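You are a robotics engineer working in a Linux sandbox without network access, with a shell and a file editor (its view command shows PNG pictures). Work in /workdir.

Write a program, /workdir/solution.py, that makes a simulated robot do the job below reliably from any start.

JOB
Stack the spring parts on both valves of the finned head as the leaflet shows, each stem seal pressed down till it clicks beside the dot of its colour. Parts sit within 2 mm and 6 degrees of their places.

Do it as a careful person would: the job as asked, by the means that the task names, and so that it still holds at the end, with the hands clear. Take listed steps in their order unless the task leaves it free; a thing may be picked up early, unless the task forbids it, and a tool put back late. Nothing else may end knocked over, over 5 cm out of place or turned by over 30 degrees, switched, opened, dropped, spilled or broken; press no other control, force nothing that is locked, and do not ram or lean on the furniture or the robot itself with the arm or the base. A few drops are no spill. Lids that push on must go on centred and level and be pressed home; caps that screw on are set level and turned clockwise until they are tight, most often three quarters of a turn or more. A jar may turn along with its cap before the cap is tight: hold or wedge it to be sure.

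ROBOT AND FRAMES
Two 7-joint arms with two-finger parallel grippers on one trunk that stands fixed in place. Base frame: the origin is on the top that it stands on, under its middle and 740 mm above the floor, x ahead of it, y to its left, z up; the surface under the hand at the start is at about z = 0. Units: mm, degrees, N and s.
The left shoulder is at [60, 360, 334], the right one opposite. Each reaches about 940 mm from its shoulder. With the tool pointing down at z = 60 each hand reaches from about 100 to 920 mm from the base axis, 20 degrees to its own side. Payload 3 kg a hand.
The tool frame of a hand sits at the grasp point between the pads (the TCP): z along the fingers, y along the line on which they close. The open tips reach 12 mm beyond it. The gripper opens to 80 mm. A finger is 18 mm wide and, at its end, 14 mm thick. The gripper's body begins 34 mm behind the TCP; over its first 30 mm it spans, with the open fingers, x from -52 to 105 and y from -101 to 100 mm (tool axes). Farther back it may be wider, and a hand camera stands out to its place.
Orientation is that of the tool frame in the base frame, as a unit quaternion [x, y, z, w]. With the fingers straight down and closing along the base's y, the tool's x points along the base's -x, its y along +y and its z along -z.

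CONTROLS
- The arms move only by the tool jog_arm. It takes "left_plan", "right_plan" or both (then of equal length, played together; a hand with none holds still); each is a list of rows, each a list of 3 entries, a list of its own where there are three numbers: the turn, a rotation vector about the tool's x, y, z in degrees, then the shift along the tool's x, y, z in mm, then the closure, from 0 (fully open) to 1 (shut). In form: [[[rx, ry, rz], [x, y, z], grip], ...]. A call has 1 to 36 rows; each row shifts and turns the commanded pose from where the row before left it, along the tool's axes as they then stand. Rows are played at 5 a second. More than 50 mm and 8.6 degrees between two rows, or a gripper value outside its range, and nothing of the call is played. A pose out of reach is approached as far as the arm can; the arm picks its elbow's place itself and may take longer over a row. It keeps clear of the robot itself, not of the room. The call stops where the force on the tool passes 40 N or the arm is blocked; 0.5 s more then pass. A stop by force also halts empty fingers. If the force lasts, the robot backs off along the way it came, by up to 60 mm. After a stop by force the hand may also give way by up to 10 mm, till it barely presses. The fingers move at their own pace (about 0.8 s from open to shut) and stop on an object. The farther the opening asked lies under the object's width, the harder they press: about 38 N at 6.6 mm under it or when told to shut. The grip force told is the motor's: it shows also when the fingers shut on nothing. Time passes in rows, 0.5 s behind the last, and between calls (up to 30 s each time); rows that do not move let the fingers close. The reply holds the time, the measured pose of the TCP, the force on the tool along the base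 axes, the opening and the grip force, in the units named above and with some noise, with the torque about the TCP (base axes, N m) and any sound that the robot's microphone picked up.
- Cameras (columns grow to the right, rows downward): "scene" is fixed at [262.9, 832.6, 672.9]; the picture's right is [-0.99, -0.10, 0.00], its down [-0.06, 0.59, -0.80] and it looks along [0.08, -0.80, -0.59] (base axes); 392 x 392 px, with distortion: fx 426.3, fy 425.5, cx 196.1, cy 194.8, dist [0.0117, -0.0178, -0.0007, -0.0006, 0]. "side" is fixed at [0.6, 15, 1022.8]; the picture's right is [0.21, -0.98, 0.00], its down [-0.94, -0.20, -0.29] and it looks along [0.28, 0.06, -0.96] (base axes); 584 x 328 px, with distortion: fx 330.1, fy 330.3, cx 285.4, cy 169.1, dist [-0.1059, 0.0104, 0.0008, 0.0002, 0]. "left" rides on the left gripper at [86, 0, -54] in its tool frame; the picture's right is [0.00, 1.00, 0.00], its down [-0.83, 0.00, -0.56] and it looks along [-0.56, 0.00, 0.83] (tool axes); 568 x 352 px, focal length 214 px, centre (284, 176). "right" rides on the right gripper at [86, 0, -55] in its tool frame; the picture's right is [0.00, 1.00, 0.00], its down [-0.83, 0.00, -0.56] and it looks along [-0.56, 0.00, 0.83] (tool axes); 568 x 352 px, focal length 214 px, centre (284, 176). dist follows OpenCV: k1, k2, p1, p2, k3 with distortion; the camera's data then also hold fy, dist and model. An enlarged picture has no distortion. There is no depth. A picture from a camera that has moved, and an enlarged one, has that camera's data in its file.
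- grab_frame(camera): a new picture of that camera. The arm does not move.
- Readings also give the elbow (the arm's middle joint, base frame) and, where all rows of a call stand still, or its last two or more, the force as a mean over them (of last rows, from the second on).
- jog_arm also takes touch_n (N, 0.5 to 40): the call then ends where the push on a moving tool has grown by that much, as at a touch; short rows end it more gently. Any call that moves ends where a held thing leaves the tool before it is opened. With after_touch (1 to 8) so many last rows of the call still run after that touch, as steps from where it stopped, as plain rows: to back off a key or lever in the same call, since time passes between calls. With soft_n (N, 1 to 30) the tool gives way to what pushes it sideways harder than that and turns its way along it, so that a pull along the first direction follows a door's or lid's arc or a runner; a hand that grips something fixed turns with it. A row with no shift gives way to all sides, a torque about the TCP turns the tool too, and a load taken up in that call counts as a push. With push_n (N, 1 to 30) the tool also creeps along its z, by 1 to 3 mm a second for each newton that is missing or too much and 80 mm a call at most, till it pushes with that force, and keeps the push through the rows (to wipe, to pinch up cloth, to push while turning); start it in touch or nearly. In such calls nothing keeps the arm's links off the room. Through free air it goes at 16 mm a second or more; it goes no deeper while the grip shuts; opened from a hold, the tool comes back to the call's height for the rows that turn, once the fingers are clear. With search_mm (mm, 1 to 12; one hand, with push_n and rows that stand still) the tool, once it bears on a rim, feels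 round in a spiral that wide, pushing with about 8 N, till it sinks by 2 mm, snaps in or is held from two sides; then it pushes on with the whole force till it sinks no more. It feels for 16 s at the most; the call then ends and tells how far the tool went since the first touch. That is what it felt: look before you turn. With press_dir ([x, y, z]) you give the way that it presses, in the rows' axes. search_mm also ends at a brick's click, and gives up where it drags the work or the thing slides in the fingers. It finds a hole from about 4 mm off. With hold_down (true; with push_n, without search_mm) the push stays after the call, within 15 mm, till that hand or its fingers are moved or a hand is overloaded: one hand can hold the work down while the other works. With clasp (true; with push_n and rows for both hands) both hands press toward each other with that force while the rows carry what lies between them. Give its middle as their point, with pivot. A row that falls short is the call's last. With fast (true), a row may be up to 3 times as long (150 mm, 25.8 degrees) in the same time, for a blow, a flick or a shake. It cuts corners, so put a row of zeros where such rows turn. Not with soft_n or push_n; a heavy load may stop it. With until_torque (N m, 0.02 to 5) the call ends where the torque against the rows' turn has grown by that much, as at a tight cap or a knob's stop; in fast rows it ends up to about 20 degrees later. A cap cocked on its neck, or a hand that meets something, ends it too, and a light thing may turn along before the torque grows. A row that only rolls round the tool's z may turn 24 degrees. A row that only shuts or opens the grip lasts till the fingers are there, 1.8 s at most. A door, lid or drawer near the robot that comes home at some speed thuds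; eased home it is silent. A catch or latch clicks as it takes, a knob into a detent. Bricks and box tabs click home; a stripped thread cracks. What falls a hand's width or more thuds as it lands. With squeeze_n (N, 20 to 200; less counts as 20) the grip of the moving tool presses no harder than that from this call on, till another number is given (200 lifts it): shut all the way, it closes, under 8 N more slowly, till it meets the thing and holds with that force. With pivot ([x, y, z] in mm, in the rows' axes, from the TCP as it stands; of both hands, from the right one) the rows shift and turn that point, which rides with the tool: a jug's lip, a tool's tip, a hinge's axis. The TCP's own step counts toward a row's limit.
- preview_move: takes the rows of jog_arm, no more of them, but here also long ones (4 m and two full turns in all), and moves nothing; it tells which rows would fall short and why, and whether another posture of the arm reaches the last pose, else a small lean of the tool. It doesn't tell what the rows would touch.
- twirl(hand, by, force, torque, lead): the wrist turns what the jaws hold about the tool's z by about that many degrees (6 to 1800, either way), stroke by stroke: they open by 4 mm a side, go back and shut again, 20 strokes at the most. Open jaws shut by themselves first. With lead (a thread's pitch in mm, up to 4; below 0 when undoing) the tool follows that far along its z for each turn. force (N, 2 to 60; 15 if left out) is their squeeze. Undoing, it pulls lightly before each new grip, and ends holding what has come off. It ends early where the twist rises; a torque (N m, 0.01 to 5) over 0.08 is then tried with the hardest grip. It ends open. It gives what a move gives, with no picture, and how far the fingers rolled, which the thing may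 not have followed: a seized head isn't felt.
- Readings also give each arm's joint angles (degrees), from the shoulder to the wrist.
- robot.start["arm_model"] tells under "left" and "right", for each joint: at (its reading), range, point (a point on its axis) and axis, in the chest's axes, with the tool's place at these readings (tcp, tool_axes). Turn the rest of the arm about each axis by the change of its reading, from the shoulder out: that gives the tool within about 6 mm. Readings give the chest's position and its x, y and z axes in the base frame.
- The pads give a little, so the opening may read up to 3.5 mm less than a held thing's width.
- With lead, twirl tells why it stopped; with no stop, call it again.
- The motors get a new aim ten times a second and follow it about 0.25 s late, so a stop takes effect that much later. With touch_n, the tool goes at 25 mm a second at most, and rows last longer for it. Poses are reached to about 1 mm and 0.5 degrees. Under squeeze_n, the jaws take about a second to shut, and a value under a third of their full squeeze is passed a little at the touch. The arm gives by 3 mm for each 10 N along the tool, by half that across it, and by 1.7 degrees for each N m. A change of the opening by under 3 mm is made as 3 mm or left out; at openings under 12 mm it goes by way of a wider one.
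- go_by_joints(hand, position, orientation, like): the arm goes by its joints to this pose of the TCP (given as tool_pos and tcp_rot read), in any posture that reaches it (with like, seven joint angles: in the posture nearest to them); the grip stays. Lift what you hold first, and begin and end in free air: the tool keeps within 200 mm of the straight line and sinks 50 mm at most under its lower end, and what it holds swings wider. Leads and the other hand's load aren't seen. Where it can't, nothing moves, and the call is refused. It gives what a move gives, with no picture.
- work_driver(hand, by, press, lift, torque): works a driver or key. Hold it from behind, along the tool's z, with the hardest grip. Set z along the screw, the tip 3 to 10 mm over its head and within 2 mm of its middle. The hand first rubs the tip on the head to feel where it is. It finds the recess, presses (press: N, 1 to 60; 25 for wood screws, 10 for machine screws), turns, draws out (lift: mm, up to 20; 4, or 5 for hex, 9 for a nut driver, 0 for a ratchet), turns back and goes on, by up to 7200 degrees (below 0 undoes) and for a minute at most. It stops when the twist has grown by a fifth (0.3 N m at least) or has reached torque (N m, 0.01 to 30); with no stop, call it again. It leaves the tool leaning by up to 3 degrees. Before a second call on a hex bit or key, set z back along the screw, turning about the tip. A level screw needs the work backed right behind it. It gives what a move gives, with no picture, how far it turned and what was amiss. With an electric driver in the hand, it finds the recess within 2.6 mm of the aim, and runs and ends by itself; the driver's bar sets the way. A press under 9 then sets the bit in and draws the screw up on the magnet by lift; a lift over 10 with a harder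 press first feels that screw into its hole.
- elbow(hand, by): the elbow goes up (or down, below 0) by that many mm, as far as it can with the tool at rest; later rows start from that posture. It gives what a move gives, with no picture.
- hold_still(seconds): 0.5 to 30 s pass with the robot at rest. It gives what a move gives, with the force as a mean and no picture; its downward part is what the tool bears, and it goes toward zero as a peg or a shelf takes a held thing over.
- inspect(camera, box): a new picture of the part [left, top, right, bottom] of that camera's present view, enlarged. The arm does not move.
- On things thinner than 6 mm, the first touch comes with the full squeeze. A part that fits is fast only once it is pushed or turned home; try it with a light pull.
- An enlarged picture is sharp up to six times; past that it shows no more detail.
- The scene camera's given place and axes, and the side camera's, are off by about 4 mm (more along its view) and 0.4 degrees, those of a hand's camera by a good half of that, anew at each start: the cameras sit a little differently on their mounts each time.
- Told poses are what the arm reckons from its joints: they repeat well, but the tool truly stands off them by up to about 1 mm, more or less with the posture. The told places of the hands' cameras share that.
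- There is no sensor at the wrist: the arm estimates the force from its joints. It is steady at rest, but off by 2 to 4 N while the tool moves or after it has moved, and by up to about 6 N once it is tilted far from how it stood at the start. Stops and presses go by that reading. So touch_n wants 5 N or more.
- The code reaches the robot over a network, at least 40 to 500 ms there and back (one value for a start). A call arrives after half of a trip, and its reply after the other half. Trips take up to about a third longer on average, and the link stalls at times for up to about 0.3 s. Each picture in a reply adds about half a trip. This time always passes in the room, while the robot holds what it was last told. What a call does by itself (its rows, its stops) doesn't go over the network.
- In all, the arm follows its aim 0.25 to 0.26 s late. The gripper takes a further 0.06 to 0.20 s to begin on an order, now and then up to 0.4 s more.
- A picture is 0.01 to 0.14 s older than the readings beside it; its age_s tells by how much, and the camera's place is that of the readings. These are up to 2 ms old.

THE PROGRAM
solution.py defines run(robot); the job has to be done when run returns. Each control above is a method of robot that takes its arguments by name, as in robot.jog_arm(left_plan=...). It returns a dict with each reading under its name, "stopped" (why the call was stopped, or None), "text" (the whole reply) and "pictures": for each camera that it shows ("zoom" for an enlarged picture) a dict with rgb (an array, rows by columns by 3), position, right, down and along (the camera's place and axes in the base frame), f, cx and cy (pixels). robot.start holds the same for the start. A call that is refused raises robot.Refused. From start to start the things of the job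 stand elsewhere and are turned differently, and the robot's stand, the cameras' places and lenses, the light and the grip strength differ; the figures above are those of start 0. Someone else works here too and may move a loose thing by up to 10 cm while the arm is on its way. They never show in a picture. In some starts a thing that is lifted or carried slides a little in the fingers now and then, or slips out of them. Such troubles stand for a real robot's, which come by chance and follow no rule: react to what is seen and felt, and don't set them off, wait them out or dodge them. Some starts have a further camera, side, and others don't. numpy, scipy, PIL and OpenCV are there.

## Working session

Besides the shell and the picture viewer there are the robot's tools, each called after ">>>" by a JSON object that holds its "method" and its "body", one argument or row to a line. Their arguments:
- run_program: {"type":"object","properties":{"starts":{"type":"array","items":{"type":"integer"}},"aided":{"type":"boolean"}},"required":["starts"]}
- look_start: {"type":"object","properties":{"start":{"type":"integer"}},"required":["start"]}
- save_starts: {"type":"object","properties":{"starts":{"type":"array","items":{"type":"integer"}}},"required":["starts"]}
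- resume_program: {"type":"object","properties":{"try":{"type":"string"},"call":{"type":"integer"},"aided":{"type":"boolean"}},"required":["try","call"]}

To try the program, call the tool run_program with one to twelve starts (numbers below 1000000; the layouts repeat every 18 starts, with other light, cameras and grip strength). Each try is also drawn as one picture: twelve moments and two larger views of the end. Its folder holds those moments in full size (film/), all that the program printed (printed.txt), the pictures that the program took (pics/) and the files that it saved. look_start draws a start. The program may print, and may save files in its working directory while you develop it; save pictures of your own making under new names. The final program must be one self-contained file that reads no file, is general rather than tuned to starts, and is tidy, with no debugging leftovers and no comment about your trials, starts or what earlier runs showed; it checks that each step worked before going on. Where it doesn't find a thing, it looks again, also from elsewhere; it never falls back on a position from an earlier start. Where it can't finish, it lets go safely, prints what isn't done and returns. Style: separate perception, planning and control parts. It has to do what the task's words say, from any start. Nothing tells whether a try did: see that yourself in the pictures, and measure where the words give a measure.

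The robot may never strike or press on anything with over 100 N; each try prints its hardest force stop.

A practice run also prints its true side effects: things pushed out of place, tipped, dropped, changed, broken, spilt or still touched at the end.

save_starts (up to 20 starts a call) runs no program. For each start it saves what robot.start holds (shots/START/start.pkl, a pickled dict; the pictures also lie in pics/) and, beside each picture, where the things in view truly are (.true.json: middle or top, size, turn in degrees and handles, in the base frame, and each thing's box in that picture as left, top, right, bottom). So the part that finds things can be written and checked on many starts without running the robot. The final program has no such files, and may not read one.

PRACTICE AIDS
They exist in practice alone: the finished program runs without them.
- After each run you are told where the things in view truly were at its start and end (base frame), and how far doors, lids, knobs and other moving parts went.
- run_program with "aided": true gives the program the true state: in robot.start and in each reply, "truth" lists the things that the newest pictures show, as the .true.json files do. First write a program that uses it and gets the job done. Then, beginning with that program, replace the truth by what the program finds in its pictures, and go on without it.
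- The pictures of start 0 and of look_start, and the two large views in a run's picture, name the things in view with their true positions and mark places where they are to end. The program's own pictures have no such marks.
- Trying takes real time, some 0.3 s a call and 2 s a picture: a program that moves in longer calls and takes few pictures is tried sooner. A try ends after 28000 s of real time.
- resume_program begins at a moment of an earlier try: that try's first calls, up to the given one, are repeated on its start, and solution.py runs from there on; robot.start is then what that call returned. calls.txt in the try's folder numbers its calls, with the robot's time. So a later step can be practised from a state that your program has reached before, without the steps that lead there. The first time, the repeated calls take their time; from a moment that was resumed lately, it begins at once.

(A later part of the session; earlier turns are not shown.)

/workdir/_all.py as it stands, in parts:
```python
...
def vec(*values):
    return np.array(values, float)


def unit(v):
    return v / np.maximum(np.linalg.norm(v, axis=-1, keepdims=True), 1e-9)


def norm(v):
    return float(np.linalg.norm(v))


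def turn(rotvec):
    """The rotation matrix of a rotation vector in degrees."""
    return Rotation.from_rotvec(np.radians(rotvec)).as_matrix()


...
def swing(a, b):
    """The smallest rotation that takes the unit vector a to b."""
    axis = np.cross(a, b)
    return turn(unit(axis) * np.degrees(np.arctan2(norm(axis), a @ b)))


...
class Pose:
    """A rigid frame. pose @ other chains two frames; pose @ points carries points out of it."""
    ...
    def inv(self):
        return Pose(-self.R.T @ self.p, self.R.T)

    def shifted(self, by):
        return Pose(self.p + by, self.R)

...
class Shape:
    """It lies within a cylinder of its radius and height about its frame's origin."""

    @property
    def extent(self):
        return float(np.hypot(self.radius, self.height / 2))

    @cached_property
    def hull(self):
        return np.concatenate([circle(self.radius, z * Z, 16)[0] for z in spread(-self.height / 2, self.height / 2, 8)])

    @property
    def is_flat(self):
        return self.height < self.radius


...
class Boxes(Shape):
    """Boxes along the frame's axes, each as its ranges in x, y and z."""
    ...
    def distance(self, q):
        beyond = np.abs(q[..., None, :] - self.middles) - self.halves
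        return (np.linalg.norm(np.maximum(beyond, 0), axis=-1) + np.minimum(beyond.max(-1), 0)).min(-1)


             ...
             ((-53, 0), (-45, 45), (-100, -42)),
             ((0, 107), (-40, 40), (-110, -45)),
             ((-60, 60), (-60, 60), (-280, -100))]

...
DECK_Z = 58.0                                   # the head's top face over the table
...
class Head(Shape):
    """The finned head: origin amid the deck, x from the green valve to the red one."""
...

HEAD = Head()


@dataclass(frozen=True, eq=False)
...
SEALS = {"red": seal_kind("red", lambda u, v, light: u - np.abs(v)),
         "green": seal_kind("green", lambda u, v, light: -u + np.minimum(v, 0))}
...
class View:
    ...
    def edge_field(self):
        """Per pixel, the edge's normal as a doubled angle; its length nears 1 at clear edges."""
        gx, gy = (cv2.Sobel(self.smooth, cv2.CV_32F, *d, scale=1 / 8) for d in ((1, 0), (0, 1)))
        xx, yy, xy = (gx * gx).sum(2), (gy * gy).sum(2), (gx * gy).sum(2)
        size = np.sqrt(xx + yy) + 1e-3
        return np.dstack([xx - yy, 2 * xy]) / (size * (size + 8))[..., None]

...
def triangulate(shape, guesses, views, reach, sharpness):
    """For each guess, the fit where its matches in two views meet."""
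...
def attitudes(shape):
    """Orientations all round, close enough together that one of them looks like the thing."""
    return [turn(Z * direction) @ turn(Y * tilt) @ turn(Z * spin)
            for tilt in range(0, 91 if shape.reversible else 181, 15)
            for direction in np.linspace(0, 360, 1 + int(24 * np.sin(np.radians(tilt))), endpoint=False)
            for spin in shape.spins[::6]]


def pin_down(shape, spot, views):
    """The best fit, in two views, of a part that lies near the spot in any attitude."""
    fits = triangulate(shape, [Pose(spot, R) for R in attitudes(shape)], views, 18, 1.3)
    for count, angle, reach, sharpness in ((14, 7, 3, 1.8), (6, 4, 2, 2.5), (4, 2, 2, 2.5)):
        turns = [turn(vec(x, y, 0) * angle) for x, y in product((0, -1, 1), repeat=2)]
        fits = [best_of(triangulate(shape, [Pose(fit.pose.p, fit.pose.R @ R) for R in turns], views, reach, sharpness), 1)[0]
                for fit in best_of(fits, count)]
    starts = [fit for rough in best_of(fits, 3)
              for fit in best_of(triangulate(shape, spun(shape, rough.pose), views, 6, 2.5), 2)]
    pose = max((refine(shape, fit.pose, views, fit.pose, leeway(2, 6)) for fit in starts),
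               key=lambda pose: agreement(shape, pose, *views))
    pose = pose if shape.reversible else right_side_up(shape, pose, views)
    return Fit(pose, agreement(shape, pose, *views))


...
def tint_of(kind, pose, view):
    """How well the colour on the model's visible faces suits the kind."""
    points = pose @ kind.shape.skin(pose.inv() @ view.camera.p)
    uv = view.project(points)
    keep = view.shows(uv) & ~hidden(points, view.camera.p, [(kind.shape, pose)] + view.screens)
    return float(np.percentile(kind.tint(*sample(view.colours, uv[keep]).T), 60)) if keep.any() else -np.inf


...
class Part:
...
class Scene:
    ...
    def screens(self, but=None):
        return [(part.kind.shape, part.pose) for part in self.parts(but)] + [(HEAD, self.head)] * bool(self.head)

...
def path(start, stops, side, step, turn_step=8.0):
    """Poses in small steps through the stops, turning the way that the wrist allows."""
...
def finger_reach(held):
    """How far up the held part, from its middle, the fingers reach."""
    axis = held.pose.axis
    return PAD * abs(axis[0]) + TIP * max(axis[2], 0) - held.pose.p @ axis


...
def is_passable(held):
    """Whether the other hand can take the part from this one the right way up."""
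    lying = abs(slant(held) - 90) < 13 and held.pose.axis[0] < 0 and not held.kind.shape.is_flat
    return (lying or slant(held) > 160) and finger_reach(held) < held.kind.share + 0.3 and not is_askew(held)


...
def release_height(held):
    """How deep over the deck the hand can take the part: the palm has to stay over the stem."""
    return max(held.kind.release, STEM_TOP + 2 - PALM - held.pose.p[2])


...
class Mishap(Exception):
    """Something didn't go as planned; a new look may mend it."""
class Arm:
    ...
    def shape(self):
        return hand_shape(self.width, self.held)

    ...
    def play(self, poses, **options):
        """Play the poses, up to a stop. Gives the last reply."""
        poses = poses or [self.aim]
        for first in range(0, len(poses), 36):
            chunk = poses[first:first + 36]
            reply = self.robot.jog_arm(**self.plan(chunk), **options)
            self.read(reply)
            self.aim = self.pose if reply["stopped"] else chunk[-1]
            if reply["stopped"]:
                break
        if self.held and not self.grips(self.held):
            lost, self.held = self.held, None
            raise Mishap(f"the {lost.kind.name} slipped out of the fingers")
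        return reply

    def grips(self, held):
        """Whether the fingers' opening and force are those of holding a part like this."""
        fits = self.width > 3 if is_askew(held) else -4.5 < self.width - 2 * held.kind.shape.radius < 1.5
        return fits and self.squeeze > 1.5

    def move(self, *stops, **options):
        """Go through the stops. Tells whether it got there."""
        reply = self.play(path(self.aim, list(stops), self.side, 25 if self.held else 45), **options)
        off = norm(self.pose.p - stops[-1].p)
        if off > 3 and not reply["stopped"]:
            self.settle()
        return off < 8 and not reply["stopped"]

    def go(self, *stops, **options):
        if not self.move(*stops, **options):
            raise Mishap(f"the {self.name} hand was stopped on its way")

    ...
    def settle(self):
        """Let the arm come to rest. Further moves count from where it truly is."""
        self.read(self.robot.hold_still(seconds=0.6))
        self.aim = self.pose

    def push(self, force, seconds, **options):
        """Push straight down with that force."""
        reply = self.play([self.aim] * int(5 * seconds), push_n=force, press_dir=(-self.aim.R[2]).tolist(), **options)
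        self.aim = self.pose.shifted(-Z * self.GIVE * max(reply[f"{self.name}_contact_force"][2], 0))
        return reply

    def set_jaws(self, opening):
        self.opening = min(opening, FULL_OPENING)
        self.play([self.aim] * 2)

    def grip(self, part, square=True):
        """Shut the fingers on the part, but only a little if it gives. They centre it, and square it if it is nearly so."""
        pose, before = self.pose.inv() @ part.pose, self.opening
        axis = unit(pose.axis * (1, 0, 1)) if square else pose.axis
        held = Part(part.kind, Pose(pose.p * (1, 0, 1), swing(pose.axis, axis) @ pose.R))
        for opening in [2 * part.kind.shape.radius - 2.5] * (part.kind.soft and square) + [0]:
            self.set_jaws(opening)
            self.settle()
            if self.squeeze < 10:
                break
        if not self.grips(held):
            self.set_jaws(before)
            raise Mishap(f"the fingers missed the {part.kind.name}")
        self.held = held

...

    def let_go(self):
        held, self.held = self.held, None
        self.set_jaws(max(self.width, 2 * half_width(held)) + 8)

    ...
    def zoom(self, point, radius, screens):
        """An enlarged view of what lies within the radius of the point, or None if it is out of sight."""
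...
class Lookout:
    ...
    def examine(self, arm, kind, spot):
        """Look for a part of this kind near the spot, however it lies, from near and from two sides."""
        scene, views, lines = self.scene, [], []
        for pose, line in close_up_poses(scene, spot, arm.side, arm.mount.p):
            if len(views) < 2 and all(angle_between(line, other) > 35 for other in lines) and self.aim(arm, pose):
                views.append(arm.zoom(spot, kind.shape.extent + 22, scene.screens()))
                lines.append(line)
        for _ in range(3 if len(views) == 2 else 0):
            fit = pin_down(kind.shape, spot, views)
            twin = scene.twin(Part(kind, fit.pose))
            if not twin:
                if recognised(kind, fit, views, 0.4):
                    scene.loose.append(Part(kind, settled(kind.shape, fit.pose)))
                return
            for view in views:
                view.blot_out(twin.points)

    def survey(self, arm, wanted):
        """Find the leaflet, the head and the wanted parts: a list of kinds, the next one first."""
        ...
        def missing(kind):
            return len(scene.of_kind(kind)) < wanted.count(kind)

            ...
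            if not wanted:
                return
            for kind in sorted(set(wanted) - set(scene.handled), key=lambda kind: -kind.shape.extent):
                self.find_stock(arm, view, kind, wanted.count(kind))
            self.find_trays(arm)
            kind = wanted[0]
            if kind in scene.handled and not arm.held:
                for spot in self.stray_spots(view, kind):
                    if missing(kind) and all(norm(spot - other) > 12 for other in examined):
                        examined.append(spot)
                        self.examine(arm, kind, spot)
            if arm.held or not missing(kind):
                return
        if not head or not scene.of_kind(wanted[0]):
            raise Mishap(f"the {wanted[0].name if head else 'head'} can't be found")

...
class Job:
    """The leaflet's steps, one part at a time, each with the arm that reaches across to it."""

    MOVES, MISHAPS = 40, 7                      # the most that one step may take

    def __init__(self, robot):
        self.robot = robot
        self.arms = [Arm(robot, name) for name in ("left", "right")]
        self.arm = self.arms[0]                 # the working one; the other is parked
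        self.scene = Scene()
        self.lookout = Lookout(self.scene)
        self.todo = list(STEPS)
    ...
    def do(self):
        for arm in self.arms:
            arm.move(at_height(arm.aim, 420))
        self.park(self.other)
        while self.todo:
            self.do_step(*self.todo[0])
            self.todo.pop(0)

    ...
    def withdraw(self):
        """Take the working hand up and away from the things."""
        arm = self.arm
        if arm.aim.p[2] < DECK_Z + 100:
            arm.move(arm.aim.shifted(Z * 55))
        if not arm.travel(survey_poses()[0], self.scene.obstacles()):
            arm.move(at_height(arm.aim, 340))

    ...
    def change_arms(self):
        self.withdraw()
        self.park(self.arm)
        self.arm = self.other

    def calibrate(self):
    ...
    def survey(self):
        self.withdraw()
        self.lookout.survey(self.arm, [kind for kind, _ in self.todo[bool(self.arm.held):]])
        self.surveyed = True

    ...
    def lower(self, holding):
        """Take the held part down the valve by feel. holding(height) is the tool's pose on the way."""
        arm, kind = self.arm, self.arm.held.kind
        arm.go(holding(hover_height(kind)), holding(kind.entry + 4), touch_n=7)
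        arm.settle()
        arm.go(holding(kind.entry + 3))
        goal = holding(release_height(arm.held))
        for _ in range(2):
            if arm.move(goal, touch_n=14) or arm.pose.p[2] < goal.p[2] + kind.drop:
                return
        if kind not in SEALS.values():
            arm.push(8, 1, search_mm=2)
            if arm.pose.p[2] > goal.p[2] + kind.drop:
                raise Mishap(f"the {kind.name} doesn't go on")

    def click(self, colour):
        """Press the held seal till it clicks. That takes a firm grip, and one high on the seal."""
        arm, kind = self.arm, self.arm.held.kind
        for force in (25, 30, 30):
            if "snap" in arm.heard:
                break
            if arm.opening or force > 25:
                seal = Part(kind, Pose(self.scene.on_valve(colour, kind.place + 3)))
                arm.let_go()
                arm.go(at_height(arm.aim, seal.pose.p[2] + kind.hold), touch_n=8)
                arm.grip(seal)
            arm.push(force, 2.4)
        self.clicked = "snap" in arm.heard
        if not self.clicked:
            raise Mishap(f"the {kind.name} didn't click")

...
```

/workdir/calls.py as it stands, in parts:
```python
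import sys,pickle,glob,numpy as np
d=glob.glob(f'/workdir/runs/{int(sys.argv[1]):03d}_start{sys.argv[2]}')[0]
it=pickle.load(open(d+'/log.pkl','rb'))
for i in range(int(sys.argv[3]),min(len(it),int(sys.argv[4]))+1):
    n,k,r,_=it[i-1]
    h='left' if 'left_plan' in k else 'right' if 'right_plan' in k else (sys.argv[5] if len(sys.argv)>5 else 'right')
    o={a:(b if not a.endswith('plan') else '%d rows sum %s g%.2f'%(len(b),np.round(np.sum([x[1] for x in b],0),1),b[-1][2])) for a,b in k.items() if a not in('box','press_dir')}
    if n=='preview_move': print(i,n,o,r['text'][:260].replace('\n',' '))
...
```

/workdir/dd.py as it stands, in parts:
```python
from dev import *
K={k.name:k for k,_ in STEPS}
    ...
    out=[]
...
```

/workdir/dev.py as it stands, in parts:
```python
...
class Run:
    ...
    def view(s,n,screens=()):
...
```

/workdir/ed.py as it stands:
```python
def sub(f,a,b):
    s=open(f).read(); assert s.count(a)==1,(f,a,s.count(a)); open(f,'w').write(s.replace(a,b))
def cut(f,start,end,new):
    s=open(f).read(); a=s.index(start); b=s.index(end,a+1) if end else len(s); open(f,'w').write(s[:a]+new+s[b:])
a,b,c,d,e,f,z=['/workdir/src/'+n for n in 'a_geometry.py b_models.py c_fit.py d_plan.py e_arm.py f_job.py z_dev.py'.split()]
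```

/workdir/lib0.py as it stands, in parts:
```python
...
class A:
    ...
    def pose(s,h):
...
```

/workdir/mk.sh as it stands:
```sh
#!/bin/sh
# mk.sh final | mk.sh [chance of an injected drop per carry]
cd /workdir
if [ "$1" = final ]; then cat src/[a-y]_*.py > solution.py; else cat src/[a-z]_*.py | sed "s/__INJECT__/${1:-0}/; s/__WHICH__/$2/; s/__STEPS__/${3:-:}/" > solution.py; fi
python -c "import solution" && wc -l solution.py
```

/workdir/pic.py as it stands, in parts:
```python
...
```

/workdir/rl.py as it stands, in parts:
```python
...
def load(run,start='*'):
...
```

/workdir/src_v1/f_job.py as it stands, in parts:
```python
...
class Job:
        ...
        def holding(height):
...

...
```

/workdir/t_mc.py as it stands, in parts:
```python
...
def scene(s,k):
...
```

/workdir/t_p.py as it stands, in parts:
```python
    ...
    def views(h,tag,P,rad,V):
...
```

```bash
cd /workdir && python - <<'E'
import pickle
it=pickle.load(open('runs/028_start4/log.pkl','rb'))
print([ (i+1,it[i][0]) for i in range(314,323)])
print(it[125][2]['text'])
E
python pic.py 28 4 v/a.png 2 1.0 125 319 323 1360
```

```text
[(315, 'inspect'), (316, 'preview_move'), (317, 'jog_arm'), (318, 'hold_still'), (319, 'inspect'), (320, 'preview_move'), (321, 'jog_arm'), (322, 'hold_still'), (323, 'inspect')]
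time: 160.3
left_tool_pos: [479.4, 399.8, 500.0]
left_tcp_rot: [0.0, 1.0, -0.001, 0.001]
left_contact_force: [-1.4, 2.2, 1.3]
left_ft_torque: [-0.26, -0.33, 0.19]
left_grip_width: 80.0
left_gripper_force: 0.1
left_joint angles: [22.3, -26.9, -21.5, 119.1, -9.5, 86.1, 3.6]
left_elbow: [3.1, 416.0, 651.0]
right_tool_pos: [308.1, 78.6, 37.9]
right_tcp_rot: [-0.383, 0.924, -0.003, -0.001]
right_contact_force: [0.6, -0.1, 0.4]
right_ft_torque: [0.01, 0.07, 0.07]
right_grip_width: 27.2
right_gripper_force: 0.1
right_joint angles: [48.7, 26.7, 9.9, 134.5, -13.8, 19.9, 25.6]
right_elbow: [190.9, -189.1, 580.0]
right joints allow a turn about the tool's z of: [140.0, -270.0]
chest position: [0.0, 0.2, 334.1]
chest axes: [[1.0, 0.0, 0.0], [0.0, 1.0, 0.0], [0.0, 0.0, 1.0]]
stopped in row 1 (right hand): the force on the tool changed by as much as was asked; the commanded pose now lies on the row's line, as far along as the tool got
```

View /workdir/v/a.png

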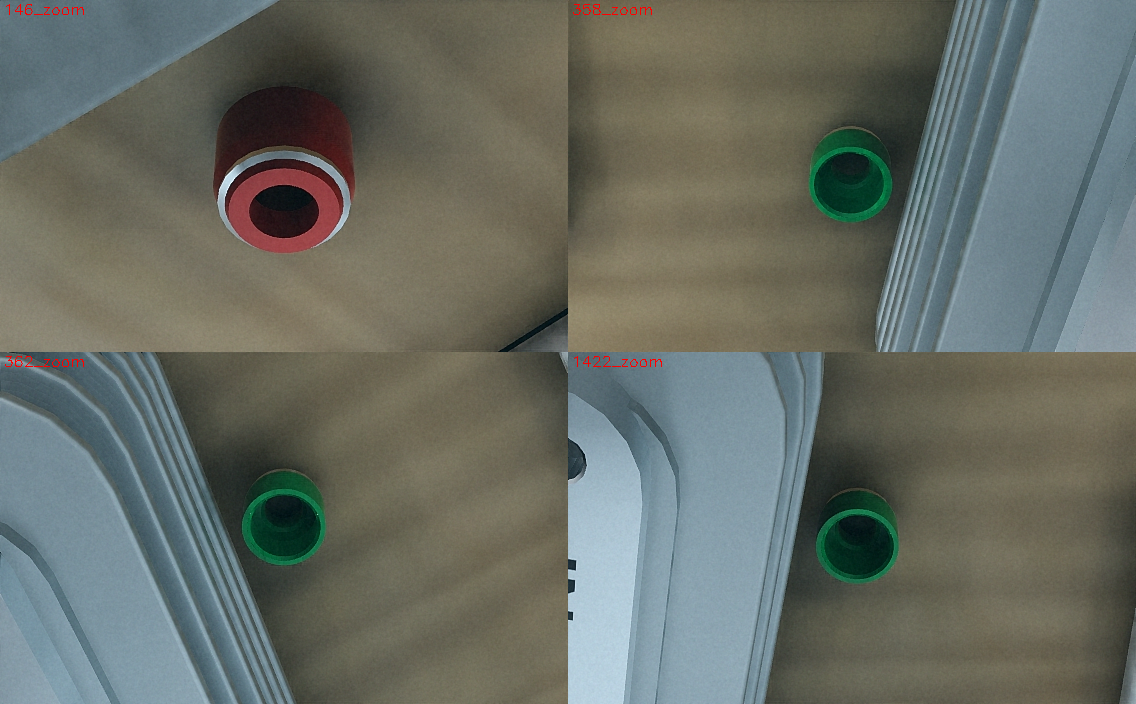

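```bash
cd /workdir && grep -B4 -A2 "#1263" runs/028_start11/trace.txt | cut -c1-220; python calls.py 28 11 1255 1264 | cut -c1-300; cat t_k.py; echo ------; cat t_k2.py; echo -----; cat t_e.py
```

```text
   #1239 tray s 0.66 [291.9  212.06   0.01] 88.6 d [ 0.55 -0.3   0.  ]
 examine green stem seal [ 314. -308.   11.] #1239
    previews 4 failed 3
    previews 16 failed 15
    #1263 right {} [313.0, -286.4, 136.1] F [-1.0, -0.2, 0.0] w 12.2 0.0  the arm was blocked (hand on something outside); the command
!! MISHAP #1263 the right hand was stopped on its way
!! MISHAP #1263 the green stem seal can't be brought home
END real 1498 s cpu 182 s #1267
1255 preview_move {'right_plan': '19 rows sum [-426.1 -440.2    1.9] g0.84'} right hand would fall short: row 19 (row 19: the arm would meet the robot's body; short by 14.0 mm and 0.0 degrees; another posture of the arm reaches the last pose)
1256 preview_move {'right_plan': '2 rows sum [-38.9  61.3   2.3] g0.84'} right hand would fall short: row 1, 2 (row 1: joint 4 at its end (1 is at the shoulder); short by 37.0 mm and 22.0 degrees; another posture of the arm reaches the last pose)
1257 preview_move {'right_plan': '12 rows sum [  66.2 -150.5    1.9] g0.84'} right hand would fall short: row 1, 2, 3, 4, 5, 6, 7, 8, 9, 10, 11, 12 (row 1: the arm would meet the robot's body; short by 63.0 mm and 0.0 degrees; another posture of the arm reaches the last pose)
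1258 preview_move {'right_plan': '14 rows sum [  65.4 -149.5    1.9] g0.84'} right hand would fall short: row 13, 14 (row 13: joint 2, 4 at its end (1 is at the shoulder); short by 58.0 mm and 0.0 degrees; another posture of the arm reaches the last pose)
1259 preview_move {'right_plan': '4 rows sum [-55.   37.4   2.1] g0.84'} right hand would fall short: row 1, 2, 3, 4 (row 1: the arm would meet the robot's body; short by 18.0 mm and 22.0 degrees; another posture of the arm reaches the last pose)
1260 preview_move {'right_plan': '13 rows sum [ -48.  -358.3    1.9] g0.84'} right hand would fall short: row 1, 2, 3, 4, 5, 6, 7, 8, 9, 10, 11, 12, 13 (row 1: the arm would meet the robot's body; short by 63.0 mm and 0.0 degrees; another posture of the arm reaches the last pose)
1261 preview_move {'right_plan': '15 rows sum [ -48.9 -357.3    1.9] g0.84'} right hand would fall short: row 15 (row 15: joint 2, 4 at its end (1 is at the shoulder); short by 56.0 mm and 0.0 degrees; another posture of the arm reaches the last pose)
1262 preview_move {'right_plan': '6 rows sum [-57.2  10.8   1.8] g0.84'} every row is in reach
1263 jog_arm {'right_plan': '17 rows sum [-55.   17.8   1.8] g0.84'} 1496.9 [313.0, -286.4, 136.1] F [-1.0, -0.2, 0.0] w 12.2 0.0 stopped in row 7 (right hand): the arm was blocked (hand on something outside); the commanded pose is now the measured one 
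1264 jog_arm {'right_plan': '2 rows sum [ -0.    0.2 -55. ] g0.84'} 1498.2 [312.4, -286.8, 191.3] F [-1.2, -0.7, -0.5] w 12.2 0.1 None 
from dd import *
import dev,sys
from multiprocessing import Pool
cv2.setNumThreads(1)
S=samples()
def known(r):
    out=[]
    for t in r['all']:
        k=[k for k in K.values() if k.name.split()[-1] in t['name'] and (k.name.split()[0] in t['name'] or k.name.split()[0]=='spring')]
        if k and norm(np.array(t['centre'])-r['truth']['centre'])>1: out.append(Part(k[0],Pose(t['centre'])))
    return out
def one(i):
    r=S[i]; k=r['k']; c=np.array(r['truth']['centre']); far=r['far'] if isinstance(r['far'],list) else [r['far']]
    o=[]
    for n in far:
        v=r['R'].view(n); sp=likely_spots(v,k,Pose(*r['head']),Pose(*r['leaflet']),known(r))
        d=[norm(p-c) for p in sp]; j=[a for a,x in enumerate(d) if x<18]
        o.append((j[0] if j else None,len(sp),round(d[j[0]]) if j else None))
    return i,k.name,c.round(),r['truth']['tilt'],o
if __name__=='__main__':
    print({t['name'] for t in S[0]['all']})
    with Pool(2) as p:
        for o in p.map(one,range(len(S))):
            if o[4][0][0]!=0: print(*o)
------
from dev import *
from multiprocessing import Pool
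cv2.setNumThreads(1)
K={k.name:k for k,_ in STEPS}
def one(a):
    run,s=a; r=Run(run,s); L=layout(s); out=[]
    for h in ('left','right'):
        n=[i+1 for i,it in enumerate(r.it) if it[0]=='grab_frame' and it[1]['camera']==h][0]
        v=r.view(n); lf=find_leaflet(v)
        if not lf: out.append('NOLEAF'); continue
        hp=[f for f in r.fits if f[1]=='head' and f[0]>n][0]; head=Pose(hp[2],hp[3])
        g=head_guesses(v,lf); o=[[i for i,x in enumerate(g) if norm(x.p-head.p)<10][:1],len(g)]
        if (run,h)!=(19,'left'):
            known=[]
            for k in sorted(K.values(),key=lambda k:-k.shape.extent):
                ts=[np.array(t['centre']) for t in L if t['name']==k.name]
                sp=likely_spots(v,k,head,lf,known)
                o.append(''.join(str(([i for i,x in enumerate(sp) if norm(x-t)<10]+['X'])[0]) for t in ts))
                known+=[Part(k,Pose(t)) for t in ts]
        out.append(o)
    return a,out
if __name__=='__main__':
    A=[(run,int(d.split('start')[1])) for run in (19,22,23) for d in sorted(glob.glob(f'runs/{run:03d}_start*'))]
    with Pool(2) as p:
        for o in p.map(one,A): print(*o)
-----
from dd import *
import time,sys
from multiprocessing import Pool
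cv2.setNumThreads(1)
S=samples()
def one(i):
    r=S[i]; t=r['truth']; k=r['k']
    if len(r['near'])<2: return None
    scr=[(K[n].shape,Pose(p,R)) for n,p,R in r['loose']]
    vs=[r['R'].view(n,scr) for n in r['near']]; t0=time.time()
    spot=r['aim'].copy(); spot[2]=k.stock_z
    spot=spot+ (np.array(t['centre'])-vs[0].camera.p)*0
    f=pin_down(k.shape,spot,vs); c=np.array(t['centre'])
    lean=f.pose.lean; 
    if isinstance(k.shape,Coil): lean=min(lean,180-lean)
    e=norm(f.pose.p-c); bad=e>1.6 or abs(lean-t['tilt'])>5
    im=np.hstack([cv2.resize(overlay(v,[(k.shape,f.pose)],1,k.shape.extent+5),(200,200),interpolation=cv2.INTER_AREA) for v in vs]); cv2.putText(im,str(i),(3,16),0,.55,(0,0,255),2)
    return bad,'%d %s s %.2f tint %.2f err %s lean %.0f/%d %.1fs'%(i,k.name,f.score,np.mean([tint_of(k,f.pose,v) for v in vs]),(f.pose.p-c).round(1),lean,t['tilt'],time.time()-t0),im,f
if __name__=='__main__':
    with Pool(os.cpu_count()) as p: out=p.map(one,range(len(S)))
    pickle.dump({i:(o[3].pose.p,o[3].pose.R,o[0]) for i,o in enumerate(out) if o},open('pins.pkl','wb'))
    ims=[]
    for o in out:
        if o and (o[0] or len(sys.argv)>1): print('BAD' if o[0] else '   ',o[1])
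        if o and o[0]: ims.append(o[2])
    print(sum(bool(o and o[0]) for o in out),'bad of',sum(bool(o) for o in out),'least good score',min(o[3].score for o in out if o and not o[0]))
    if ims:
        while len(ims)%4: ims.append(ims[0]*0)
        cv2.imwrite('v/a.png',np.vstack([np.hstack(ims[i:i+4]) for i in range(0,len(ims),4)]))
```

```bash
cd /workdir && cp -r src src_v3 && python - <<'E'
from ed import *
sub(c,'''    @cached_property
    def colours(self):''','''    def heed_only(self, kind):
        """Take no notice of the edges that are far from anything of this kind's colour."""
        suits = cv2.GaussianBlur(kind.tint(*self.colours.transpose(2, 0, 1)), (0, 0), 1.5) > kind.least_tint
        self.edge_field[cv2.dilate(suits.astype(np.uint8), np.ones((17, 17))) == 0] = 0

    @cached_property
    def colours(self):''')
sub(c,'''def pin_down(shape, spot, views):
    """The best fit, in two views, of a part that lies near the spot in any attitude."""
    fits = triangulate(shape, [Pose(spot, R) for R in attitudes(shape)], views, 18, 1.3)
''','''def pin_down(shape, spot, views, head):
    """The best fit, in two views, of a part that lies near the spot in any attitude."""
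    fits = triangulate(shape, [Pose(spot, R) for R in attitudes(shape)], views, 18, 1.3)
    for fit in fits:                            # the head's fins look like rings from the side
        fit.score *= FINS.distance(head.inv() @ fit.pose.p) > 0.5 * min(shape.radius, shape.height / 2)
''')
sub(b,'''HEAD = Head()
''','''HEAD = Head()
FINS = Boxes([((-75, 75), (-45, 45), (-DECK_Z, -15)), ((-60, 60), (-60, 60), (-DECK_Z, -15))])
''')
sub(b,"((0, 107), (-40, 40), (-110, -45)),","((0, 107), (-40, 40), (-110, -45)),\n             ((0, 116), (-40, 40), (-110, -58)),")
sub(f,'''                views.append(arm.zoom(spot, kind.shape.extent + 22, scene.screens()))
''','''                views.append(arm.zoom(spot, kind.shape.extent + 22, scene.screens()))
                views[-1].heed_only(kind)
''')
sub(f,"fit = pin_down(kind.shape, spot, views)","fit = pin_down(kind.shape, spot, views, scene.head)")
E
sed -i 's/    f=pin_down(k.shape,spot,vs)/    [v.heed_only(k) for v in vs]\n    f=pin_down(k.shape,spot,vs,Pose(*r["head"]))/' t_e.py && time python t_e.py
```

```text
BAD 20 inner spring s 0.60 tint 0.42 err [-0.5  1.6 -0.3] lean 2/0 5.9s
BAD 28 inner spring s 0.39 tint 0.39 err [-2.2  0.6 -1.8] lean 71/90 7.1s
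BAD 34 spring retainer s 0.64 tint 0.26 err [0.7 0.5 1.8] lean 8/8 4.0s
BAD 47 red stem seal s 0.55 tint 0.80 err [1.  0.8 1. ] lean 89/90 4.0s
BAD 50 spring retainer s 0.53 tint 0.20 err [ 2.2  0.7 -0.5] lean 2/0 4.2s
BAD 55 inner spring s 0.41 tint 0.35 err [-0.7  1.8 -1.4] lean 84/90 6.7s
6 bad of 60 least good score 0.41774478788306807
real	2m51.239s
user	5m6.333s
sys	0m0.500s
```

```bash
cd /workdir && python - <<'E'
from ed import *
cut(e,"    def grip(self, part, square=True):","    def let_go(self):",'''    def tighten(self, kind):
        """Shut the fingers all the way, unless that would squash the part: it is soft, and has no peg in it."""
        if self.opening and not (kind.soft and self.width < 2 * kind.shape.radius - 1.1):
            self.set_jaws(0)
            self.settle()

    def grip(self, part, square=True):
        """Shut the fingers on the part. They centre it, and square it if it is nearly so."""
        kind, pose, before = part.kind, self.pose.inv() @ part.pose, self.opening
        axis = unit(pose.axis * (1, 0, 1)) if square else pose.axis
        held = Part(kind, Pose(pose.p * (1, 0, 1), swing(pose.axis, axis) @ pose.R))
        self.set_jaws(2 * kind.shape.radius - 2.5 if kind.soft and square else 0)
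        self.settle()
        self.tighten(kind)
        if not self.grips(held):
            self.set_jaws(before)
            raise Mishap(f"the fingers missed the {kind.name}")
        self.held = held

    def feel_way(self, *stops):
        """Go gently through the stops, and creep over the last bit; a touch just short of the end will do."""
        goal = stops[-1]
        if self.move(*stops[:-1], goal.shifted(-3 * goal.axis), touch_n=8):
            self.settle()
            self.play(path(self.aim, [goal], self.side, 0.6), touch_n=8)
        if norm(self.pose.p - goal.p) > 2.5:
            raise Mishap(f"the {self.name} hand met something")

''')
sub(e,'''            lost, self.held = self.held, None
            raise Mishap(f"the {lost.kind.name} slipped out of the fingers")''','''            name = self.held.kind.name
            self.let_go()
            raise Mishap(f"the {name} slipped out of the fingers")''')
sub(f,'''        arm.go(holding(kind.entry + 3))
        goal = holding(release_height(arm.held))
        for _ in range(2):
''','''        arm.go(holding(kind.entry + 3))
        if arm.opening:
            arm.move(holding(kind.entry - 4), touch_n=7)
        goal = holding(release_height(arm.held))
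        for _ in range(2):
            arm.tighten(kind)
''')
sub(f,'''        arm, kind = self.arm, self.arm.held.kind
        for force in (25, 30, 30):
            if "snap" in arm.heard:
                break
            if arm.opening or force > 25:
''','''        arm, kind = self.arm, self.arm.held.kind
        for force, regrip in ((25, False), (28, False), (30, True), (30, True)):
            if "snap" in arm.heard:
                break
            if regrip:
''')
sub(f,'''            arm.push(force, 2.4)
''','''            arm.tighten(kind)
            arm.push(force, 2.4)
''')
sub(d,"finger_reach(held) < held.kind.share + 0.3","finger_reach(held) < held.kind.share + 0.6")
sub(f,"MOVES, MISHAPS = 40, 7  ","MOVES, MISHAPS = 60, 11 ")
sub(f,'''                    if missing(kind) and all(norm(spot - other) > 12 for other in examined):
''','''                    if missing(kind) and spot[1] * arm.side > -170 and all(norm(spot - other) > 12 for other in examined):
''')
sub(f,'''        self.withdraw()
        self.lookout.survey(self.arm, [kind for kind, _ in self.todo[bool(self.arm.held):]])
        self.surveyed = True
''','''        """Look the table over. If that fails, it is the other hand's turn: it sees things from another side."""
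        self.withdraw()
        try:
            self.lookout.survey(self.arm, [kind for kind, _ in self.todo[bool(self.arm.held):]])
        except Mishap:
            if not self.arm.held:
                self.change_arms()
            raise
        self.surveyed = True
''')
E
sed -e 's/    \[v.heed_only(k) for v in vs\]//' t_e.py > t_e0.py; time python t_e0.py
```

```text
BAD 20 inner spring s 0.60 tint 0.42 err [-0.5  1.6 -0.3] lean 2/0 6.0s
BAD 27 inner spring s 0.49 tint 0.30 err [-0.7  1.  -1.4] lean 84/81 6.7s
BAD 34 spring retainer s 0.64 tint 0.26 err [0.7 0.5 1.8] lean 8/8 4.0s
BAD 47 red stem seal s 0.55 tint 0.80 err [1.  0.8 1. ] lean 89/90 3.4s
BAD 50 spring retainer s 0.53 tint 0.20 err [ 2.2  0.7 -0.5] lean 2/0 3.6s
5 bad of 60 least good score 0.4173114491583366
real	2m36.684s
user	4m43.965s
sys	0m0.453s
```

```bash
cd /workdir && python - <<'E'
from ed import *
sub(c,"(0, 0), 1.5) > kind.least_tint\n","(0, 0), 1.5) > kind.least_tint - 0.12\n")
E
cat > t_q.py <<'E'
from dev import *
r=Run(28,4); head=Pose((260.72,-10.34,58),turn(Z*-11.3)); k=SEALS['green']
for calls in ((319,323),(509,513)):
    for mask in (0,1):
        vs=[r.view(n) for n in calls]
        if mask: [v.heed_only(k) for v in vs]
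        f=pin_down(k.shape,vec(256,64,11),vs,head); print(mask,f.score,f.pose.p,f.pose.lean,tint_of(k,f.pose,vs[0]))
E
python t_q.py; time python t_e.py
```

```text
0 0.5124114864206456 [255.17  64.51   5.93] 179.0618176755691 1.4245203733444214
1 0.5124610827304019 [255.    64.47   5.65] 178.5522573328092 1.4224720001220703
0 0.5462308755676711 [247.41  60.92  33.51] 77.30951225167935 0.01294860802590847
1 0.5161092742939957 [254.41  64.85   5.89] 179.07436576961226 1.380452036857605
BAD 20 inner spring s 0.60 tint 0.42 err [-0.5  1.6 -0.3] lean 2/0 6.0s
BAD 27 inner spring s 0.50 tint 0.46 err [-0.6  0.5  1.4] lean 83/81 7.0s
BAD 34 spring retainer s 0.64 tint 0.26 err [0.7 0.5 1.8] lean 8/8 4.2s
BAD 47 red stem seal s 0.55 tint 0.80 err [1.  0.8 1. ] lean 89/90 4.0s
BAD 50 spring retainer s 0.53 tint 0.20 err [ 2.2  0.7 -0.5] lean 2/0 4.4s
BAD 55 inner spring s 0.42 tint 0.33 err [-0.5  1.8 -1.3] lean 84/90 6.9s
6 bad of 60 least good score 0.4173114491583366
real	2m50.660s
user	5m8.381s
sys	0m0.284s
```

```bash
cd /workdir && ./mk.sh 1 seal 2:4
```

```text
1881 solution.py
```

>>> {"method": "run_program", "body": {
  "starts": [4,11,1,3,8,13]
}}

```text
start 4: the program ran to its end; ended at 514 s after 362 calls; force stops 1, the hardest at 40 N; side effects: none; picture: runs/029_start4/film.png
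truly, at the start (base frame, mm): finned head middle [261.0, -9.0, 54.0], turned -10.0 degrees; spring seat middle [272.0, 155.0, 16.0], turned -90.0 degrees; inner spring middle [284.0, -232.0, 23.0], turned -79.0 degrees; outer spring middle [297.0, -301.0, 25.0], turned -79.0 degrees; spring retainer middle [272.0, 265.0, 16.0], turned -90.0 degrees; spring seat middle [328.0, 155.0, 16.0], turned -90.0 degrees; inner spring middle [339.0, -221.0, 23.0], turned -79.0 degrees; outer spring middle [352.0, -290.0, 25.0], turned -79.0 degrees; spring retainer middle [328.0, 265.0, 16.0], turned -90.0 degrees; green stem seal middle [272.0, 210.0, 11.0], turned -90.0 degrees; red stem seal middle [328.0, 210.0, 11.0], turned -90.0 degrees; spring leaflet middle [574.0, 79.0, 133.0], turned -87.0 degrees; seal tray middle [300.0, 210.0, 9.0], turned -90.0 degrees
truly, at the end (base frame, mm): finned head middle [261.0, -9.0, 54.0], turned -10.0 degrees; spring seat middle [272.0, 155.0, 16.0], turned -90.0 degrees; inner spring middle [284.0, -232.0, 23.0], turned -79.0 degrees; outer spring middle [297.0, -301.0, 25.0], turned -79.0 degrees; spring retainer middle [272.0, 265.0, 16.0], turned -90.0 degrees; spring seat middle [328.0, 155.0, 16.0], turned -90.0 degrees; inner spring middle [339.0, -221.0, 23.0], turned -79.0 degrees; outer spring middle [352.0, -290.0, 25.0], turned -79.0 degrees; spring retainer middle [328.0, 265.0, 16.0], turned -90.0 degrees; green stem seal middle [233.0, -4.0, 71.0], turned -75.0 degrees; red stem seal middle [290.0, -15.0, 71.0], turned 135.0 degrees; spring leaflet middle [574.0, 79.0, 133.0], turned -87.0 degrees; seal tray middle [300.0, 210.0, 9.0], turned -90.0 degrees; spring tray middle [318.0, -261.0, 8.0], turned -79.0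 degrees
truly, parts that move: blue mailer left outer wall turns from 90 (shut) to 0 (open) degrees: -0 at the start, -0 to -0 on the way, -0 at the end; blue mailer left front ear turns from 90 (shut) to 0 (open) degrees: -0 at the start, -0 to -0 on the way, -0 at the end; blue mailer front wall turns from 90 (shut) to 0 (open) degrees: 0 at the start, 0 to 0 on the way, 0 at the end
Looking again: the red stem seal slipped out of the fingers
Looking again: the red stem seal slipped out of the fingers
Looking again: the fingers missed the red stem seal
Looking again: the green stem seal slipped out of the fingers

start 11: the program ran to its end; ended at 2745 s after 1997 calls; force stops 1, the hardest at 40 N; side effects: none; picture: runs/029_start11/film.png
truly, at the start (base frame, mm): finned head middle [326.0, -25.0, 54.0], turned 31.0 degrees; spring seat middle [261.0, 157.0, 16.0], turned -92.0 degrees; inner spring middle [272.0, -199.0, 23.0], turned -110.0 degrees; outer spring middle [249.0, -265.0, 25.0], turned -110.0 degrees; spring retainer middle [265.0, 267.0, 16.0], turned -92.0 degrees; spring seat middle [317.0, 155.0, 16.0], turned -92.0 degrees; inner spring middle [325.0, -218.0, 23.0], turned -110.0 degrees; outer spring middle [301.0, -284.0, 25.0], turned -110.0 degrees; spring retainer middle [321.0, 265.0, 16.0], turned -92.0 degrees; green stem seal middle [263.0, 212.0, 11.0], turned -92.0 degrees; red stem seal middle [319.0, 210.0, 11.0], turned -92.0 degrees; spring leaflet middle [561.0, 57.0, 133.0], turned -87.0 degrees; seal tray middle [291.0, 211.0, 9.0], turned -92.0 degrees; spring tray middle [287.0, -242.0, 8.0], turned -110.0 degrees
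truly, at the end (base frame, mm): finned head middle [327.0, -25.0, 54.0], turned 31.0 degrees; spring seat middle [262.0, 157.0, 16.0], turned -92.0 degrees; inner spring middle [272.0, -199.0, 23.0], turned -110.0 degrees; outer spring middle [249.0, -265.0, 25.0], turned -110.0 degrees; spring retainer middle [265.0, 267.0, 16.0], turned -92.0 degrees; spring seat middle [318.0, 156.0, 16.0], turned -92.0 degrees; inner spring middle [325.0, -218.0, 23.0], turned -110.0 degrees; outer spring middle [301.0, -284.0, 25.0], turned -110.0 degrees; spring retainer middle [321.0, 265.0, 16.0], turned -92.0 degrees; green stem seal middle [182.0, 343.0, 6.0], turned 138.0 degrees; red stem seal middle [351.0, -10.0, 71.0], turned -45.0 degrees; spring leaflet middle [564.0, 56.0, 133.0], turned -88.0 degrees; seal tray middle [291.0, 211.0, 9.0], turned -92.0 degrees; spring tray middle [287.0, -242.0, 8.0], turned -110.0 degrees
Looking again: the red stem seal slipped out of the fingers
Looking again: the red stem seal slipped out of the fingers
Looking again: the red stem seal slipped out of the fingers
Looking again: the red stem seal can't be found
Looking again: the red stem seal can't be found
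Looking again: the red stem seal can't be found
Looking again: the right hand met something
Looking again: the fingers missed the red stem seal
Looking again: the green stem seal slipped out of the fingers
Looking again: the green stem seal slipped out of the fingers
Looking again: the green stem seal isn't where it was
Looking again: no hand can get at the green stem seal
Looking again: the green stem seal can't be found
Looking again: no hand can get at the green stem seal
Looking again: the green stem seal can't be found
Looking again: no hand can get at the green stem seal
Looking again: the green stem seal can't be found
Looking again: no hand can get at the green stem seal
Looking again: the green stem seal can't be found
Looking again: no hand can get at the green stem seal
Giving up: the green stem seal can't be brought home. Not done: green stem seal by the green dot

start 1: the program ran to its end; ended at 386 s after 283 calls; force stops 0; side effects: none; picture: runs/029_start1/film.png
truly, at the start (base frame, mm): finned head middle [283.0, -3.0, 54.0], turned 54.0 degrees; spring seat middle [272.0, 155.0, 16.0], turned -90.0 degrees; inner spring middle [259.0, -226.0, 23.0], turned -93.0 degrees; outer spring middle [255.0, -295.0, 25.0], turned -93.0 degrees; spring retainer middle [272.0, 265.0, 16.0], turned -90.0 degrees; spring seat middle [328.0, 155.0, 16.0], turned -90.0 degrees; inner spring middle [315.0, -229.0, 23.0], turned -93.0 degrees; outer spring middle [311.0, -298.0, 25.0], turned -93.0 degrees; spring retainer middle [328.0, 265.0, 16.0], turned -90.0 degrees; green stem seal middle [272.0, 210.0, 11.0], turned -90.0 degrees; red stem seal middle [328.0, 210.0, 11.0], turned -90.0 degrees; spring leaflet middle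 [556.0, -34.0, 133.0], turned -75.0 degrees
truly, at the end (base frame, mm): finned head middle [228.0, 11.0, 54.0], turned 55.0 degrees; spring seat middle [272.0, 154.0, 16.0], turned -89.0 degrees; inner spring middle [259.0, -226.0, 23.0], turned -93.0 degrees; outer spring middle [255.0, -295.0, 25.0], turned -93.0 degrees; spring retainer middle [272.0, 265.0, 16.0], turned -90.0 degrees; spring seat middle [328.0, 154.0, 16.0], turned -90.0 degrees; inner spring middle [315.0, -229.0, 23.0], turned -93.0 degrees; outer spring middle [311.0, -298.0, 25.0], turned -93.0 degrees; spring retainer middle [328.0, 264.0, 16.0], turned -90.0 degrees; green stem seal middle [211.0, -13.0, 71.0], turned -46.0 degrees; red stem seal middle [244.0, 35.0, 71.0], turned -140.0 degrees; spring leaflet middle [556.0, -34.0, 133.0], turned -75.0 degrees; seal tray middle [300.0, 210.0, 9.0], turned -90.0 degrees; spring tray middle [285.0, -262.0, 8.0], turned -93.0 degrees
Looking again: the head isn't where it was
Looking again: the red stem seal slipped out of the fingers
Looking again: the green stem seal slipped out of the fingers

start 3: the program ran to its end; ended at 534 s after 353 calls; force stops 1, the hardest at 40 N; side effects: none; picture: runs/029_start3/film.png
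truly, at the start (base frame, mm): finned head middle [321.0, -95.0, 54.0], turned -22.0 degrees; spring seat middle [276.0, 55.0, 16.0], turned -87.0 degrees; inner spring middle [270.0, -305.0, 23.0], turned -76.0 degrees; outer spring middle [287.0, -373.0, 25.0], turned -76.0 degrees; spring retainer middle [271.0, 165.0, 16.0], turned -87.0 degrees; spring seat middle [332.0, 57.0, 16.0], turned -87.0 degrees; inner spring middle [325.0, -292.0, 23.0], turned -76.0 degrees; outer spring middle [342.0, -360.0, 25.0], turned -76.0 degrees; spring retainer middle [327.0, 167.0, 16.0], turned -87.0 degrees; green stem seal middle [273.0, 110.0, 11.0], turned -87.0 degrees; red stem seal middle [329.0, 112.0, 11.0], turned -87.0 degrees; spring leaflet middle [561.0, -68.0, 133.0], turned -80.0 degrees; spring tray middle [306.0, -332.0, 8.0], turned -76.0 degrees; seal tray middle [301.0, 111.0, 9.0], turned -87.0 degrees
truly, at the end (base frame, mm): finned head middle [321.0, -94.0, 54.0], turned -23.0 degrees; spring seat middle [276.0, 54.0, 16.0], turned -89.0 degrees; inner spring middle [270.0, -305.0, 23.0], turned -76.0 degrees; outer spring middle [287.0, -373.0, 25.0], turned -76.0 degrees; spring retainer middle [272.0, 165.0, 16.0], turned -88.0 degrees; spring seat middle [332.0, 57.0, 16.0], turned -88.0 degrees; inner spring middle [325.0, -292.0, 23.0], turned -76.0 degrees; outer spring middle [342.0, -360.0, 25.0], turned -76.0 degrees; spring retainer middle [328.0, 167.0, 16.0], turned -88.0 degrees; green stem seal middle [294.0, -83.0, 71.0], turned 100.0 degrees; red stem seal middle [348.0, -105.0, 71.0], turned 11.0 degrees; seal tray middle [302.0, 111.0, 9.0], turned -88.0 degrees; spring leaflet middle [561.0, -68.0, 133.0], turned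 -80.0 degrees
Looking again: the red stem seal slipped out of the fingers
Looking again: the red stem seal slipped out of the fingers
Looking again: the green stem seal slipped out of the fingers

start 8: the program ran to its end; ended at 600 s after 426 calls; force stops 0; side effects: none; picture: runs/029_start8/film.png
truly, at the start (base frame, mm): finned head middle [259.0, 8.0, 54.0], turned 72.0 degrees; spring seat middle [272.0, 155.0, 16.0], turned -90.0 degrees; inner spring middle [253.0, -178.0, 23.0], turned -93.0 degrees; outer spring middle [249.0, -248.0, 25.0], turned -93.0 degrees; spring retainer middle [272.0, 265.0, 16.0], turned -90.0 degrees; spring seat middle [328.0, 155.0, 16.0], turned -90.0 degrees; inner spring middle [309.0, -181.0, 23.0], turned -93.0 degrees; outer spring middle [305.0, -251.0, 25.0], turned -93.0 degrees; spring retainer middle [328.0, 265.0, 16.0], turned -90.0 degrees; green stem seal middle [272.0, 210.0, 11.0], turned -90.0 degrees; red stem seal middle [328.0, 210.0, 11.0], turned -90.0 degrees; spring leaflet middle [564.0, -18.0, 133.0], turned -94.0 degrees; seal tray middle [300.0, 210.0, 9.0], turned -90.0 degrees; spring tray middle [279.0, -215.0, 8.0], turned -93.0 degrees
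truly, at the end (base frame, mm): finned head middle [259.0, 8.0, 54.0], turned 72.0 degrees; spring seat middle [272.0, 155.0, 16.0], turned -90.0 degrees; inner spring middle [253.0, -178.0, 23.0], turned -93.0 degrees; outer spring middle [249.0, -248.0, 25.0], turned -93.0 degrees; spring retainer middle [272.0, 265.0, 16.0], turned -90.0 degrees; spring seat middle [328.0, 155.0, 16.0], turned -90.0 degrees; inner spring middle [309.0, -181.0, 23.0], turned -93.0 degrees; outer spring middle [305.0, -251.0, 25.0], turned -93.0 degrees; spring retainer middle [328.0, 265.0, 16.0], turned -90.0 degrees; green stem seal middle [272.0, 210.0, 11.0], turned -90.0 degrees; red stem seal middle [336.0, 28.0, 8.0], turned -34.0 degrees; spring leaflet middle [564.0, -18.0, 133.0], turned -94.0 degrees; seal tray middle [300.0, 210.0, 9.0], turned -90.0 degrees; spring tray middle [279.0, -215.0, 8.0], turned -93.0 degrees
Looking again: the red stem seal slipped out of the fingers
Looking again: the right hand met something
Looking again: the red stem seal slipped out of the fingers
Looking again: no hand can get at the red stem seal
Looking again: no hand can get at the red stem seal
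Looking again: no hand can get at the red stem seal
Looking again: no hand can get at the red stem seal
Looking again: no hand can get at the red stem seal
Looking again: no hand can get at the red stem seal
Looking again: no hand can get at the red stem seal
Looking again: no hand can get at the red stem seal
Looking again: no hand can get at the red stem seal
Giving up: the red stem seal can't be brought home. Not done: red stem seal by the red dot, green stem seal by the green dot

start 13: the program ran to its end; ended at 336 s after 269 calls; force stops 0; side effects: none; picture: runs/029_start13/film.png
truly, at the start (base frame, mm): finned head middle [185.0, -19.0, 54.0], turned -90.0 degrees; spring seat middle [222.0, 155.0, 16.0], turned -90.0 degrees; inner spring middle [199.0, -207.0, 23.0], turned -92.0 degrees; outer spring middle [196.0, -277.0, 25.0], turned -92.0 degrees; spring retainer middle [222.0, 265.0, 16.0], turned -90.0 degrees; spring seat middle [278.0, 155.0, 16.0], turned -90.0 degrees; inner spring middle [255.0, -210.0, 23.0], turned -92.0 degrees; outer spring middle [252.0, -280.0, 25.0], turned -92.0 degrees; spring retainer middle [278.0, 265.0, 16.0], turned -90.0 degrees; spring leaflet middle [477.0, -84.0, 133.0], turned -84.0 degrees; seal tray middle [250.0, 210.0, 9.0], turned -90.0 degrees
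truly, at the end (base frame, mm): finned head middle [184.0, -19.0, 54.0], turned -90.0 degrees; spring seat middle [222.0, 155.0, 16.0], turned -90.0 degrees; inner spring middle [199.0, -207.0, 23.0], turned -92.0 degrees; outer spring middle [196.0, -277.0, 25.0], turned -92.0 degrees; spring retainer middle [222.0, 265.0, 16.0], turned -90.0 degrees; spring seat middle [278.0, 154.0, 16.0], turned -90.0 degrees; inner spring middle [255.0, -210.0, 23.0], turned -92.0 degrees; outer spring middle [252.0, -280.0, 25.0], turned -92.0 degrees; spring retainer middle [278.0, 264.0, 16.0], turned -90.0 degrees; green stem seal middle [184.0, 10.0, 71.0], turned -76.0 degrees; red stem seal middle [184.0, -48.0, 71.0], turned -153.0 degrees; spring leaflet middle [477.0, -84.0, 133.0], turned -84.0 degrees; seal tray middle [250.0, 210.0, 9.0], turned -90.0 degrees; spring tray middle [226.0, -244.0, 8.0], turned -92.0 degrees
Looking again: the red stem seal slipped out of the fingers
Looking again: the red stem seal slipped out of the fingers
Looking again: the green stem seal slipped out of the fingers
```

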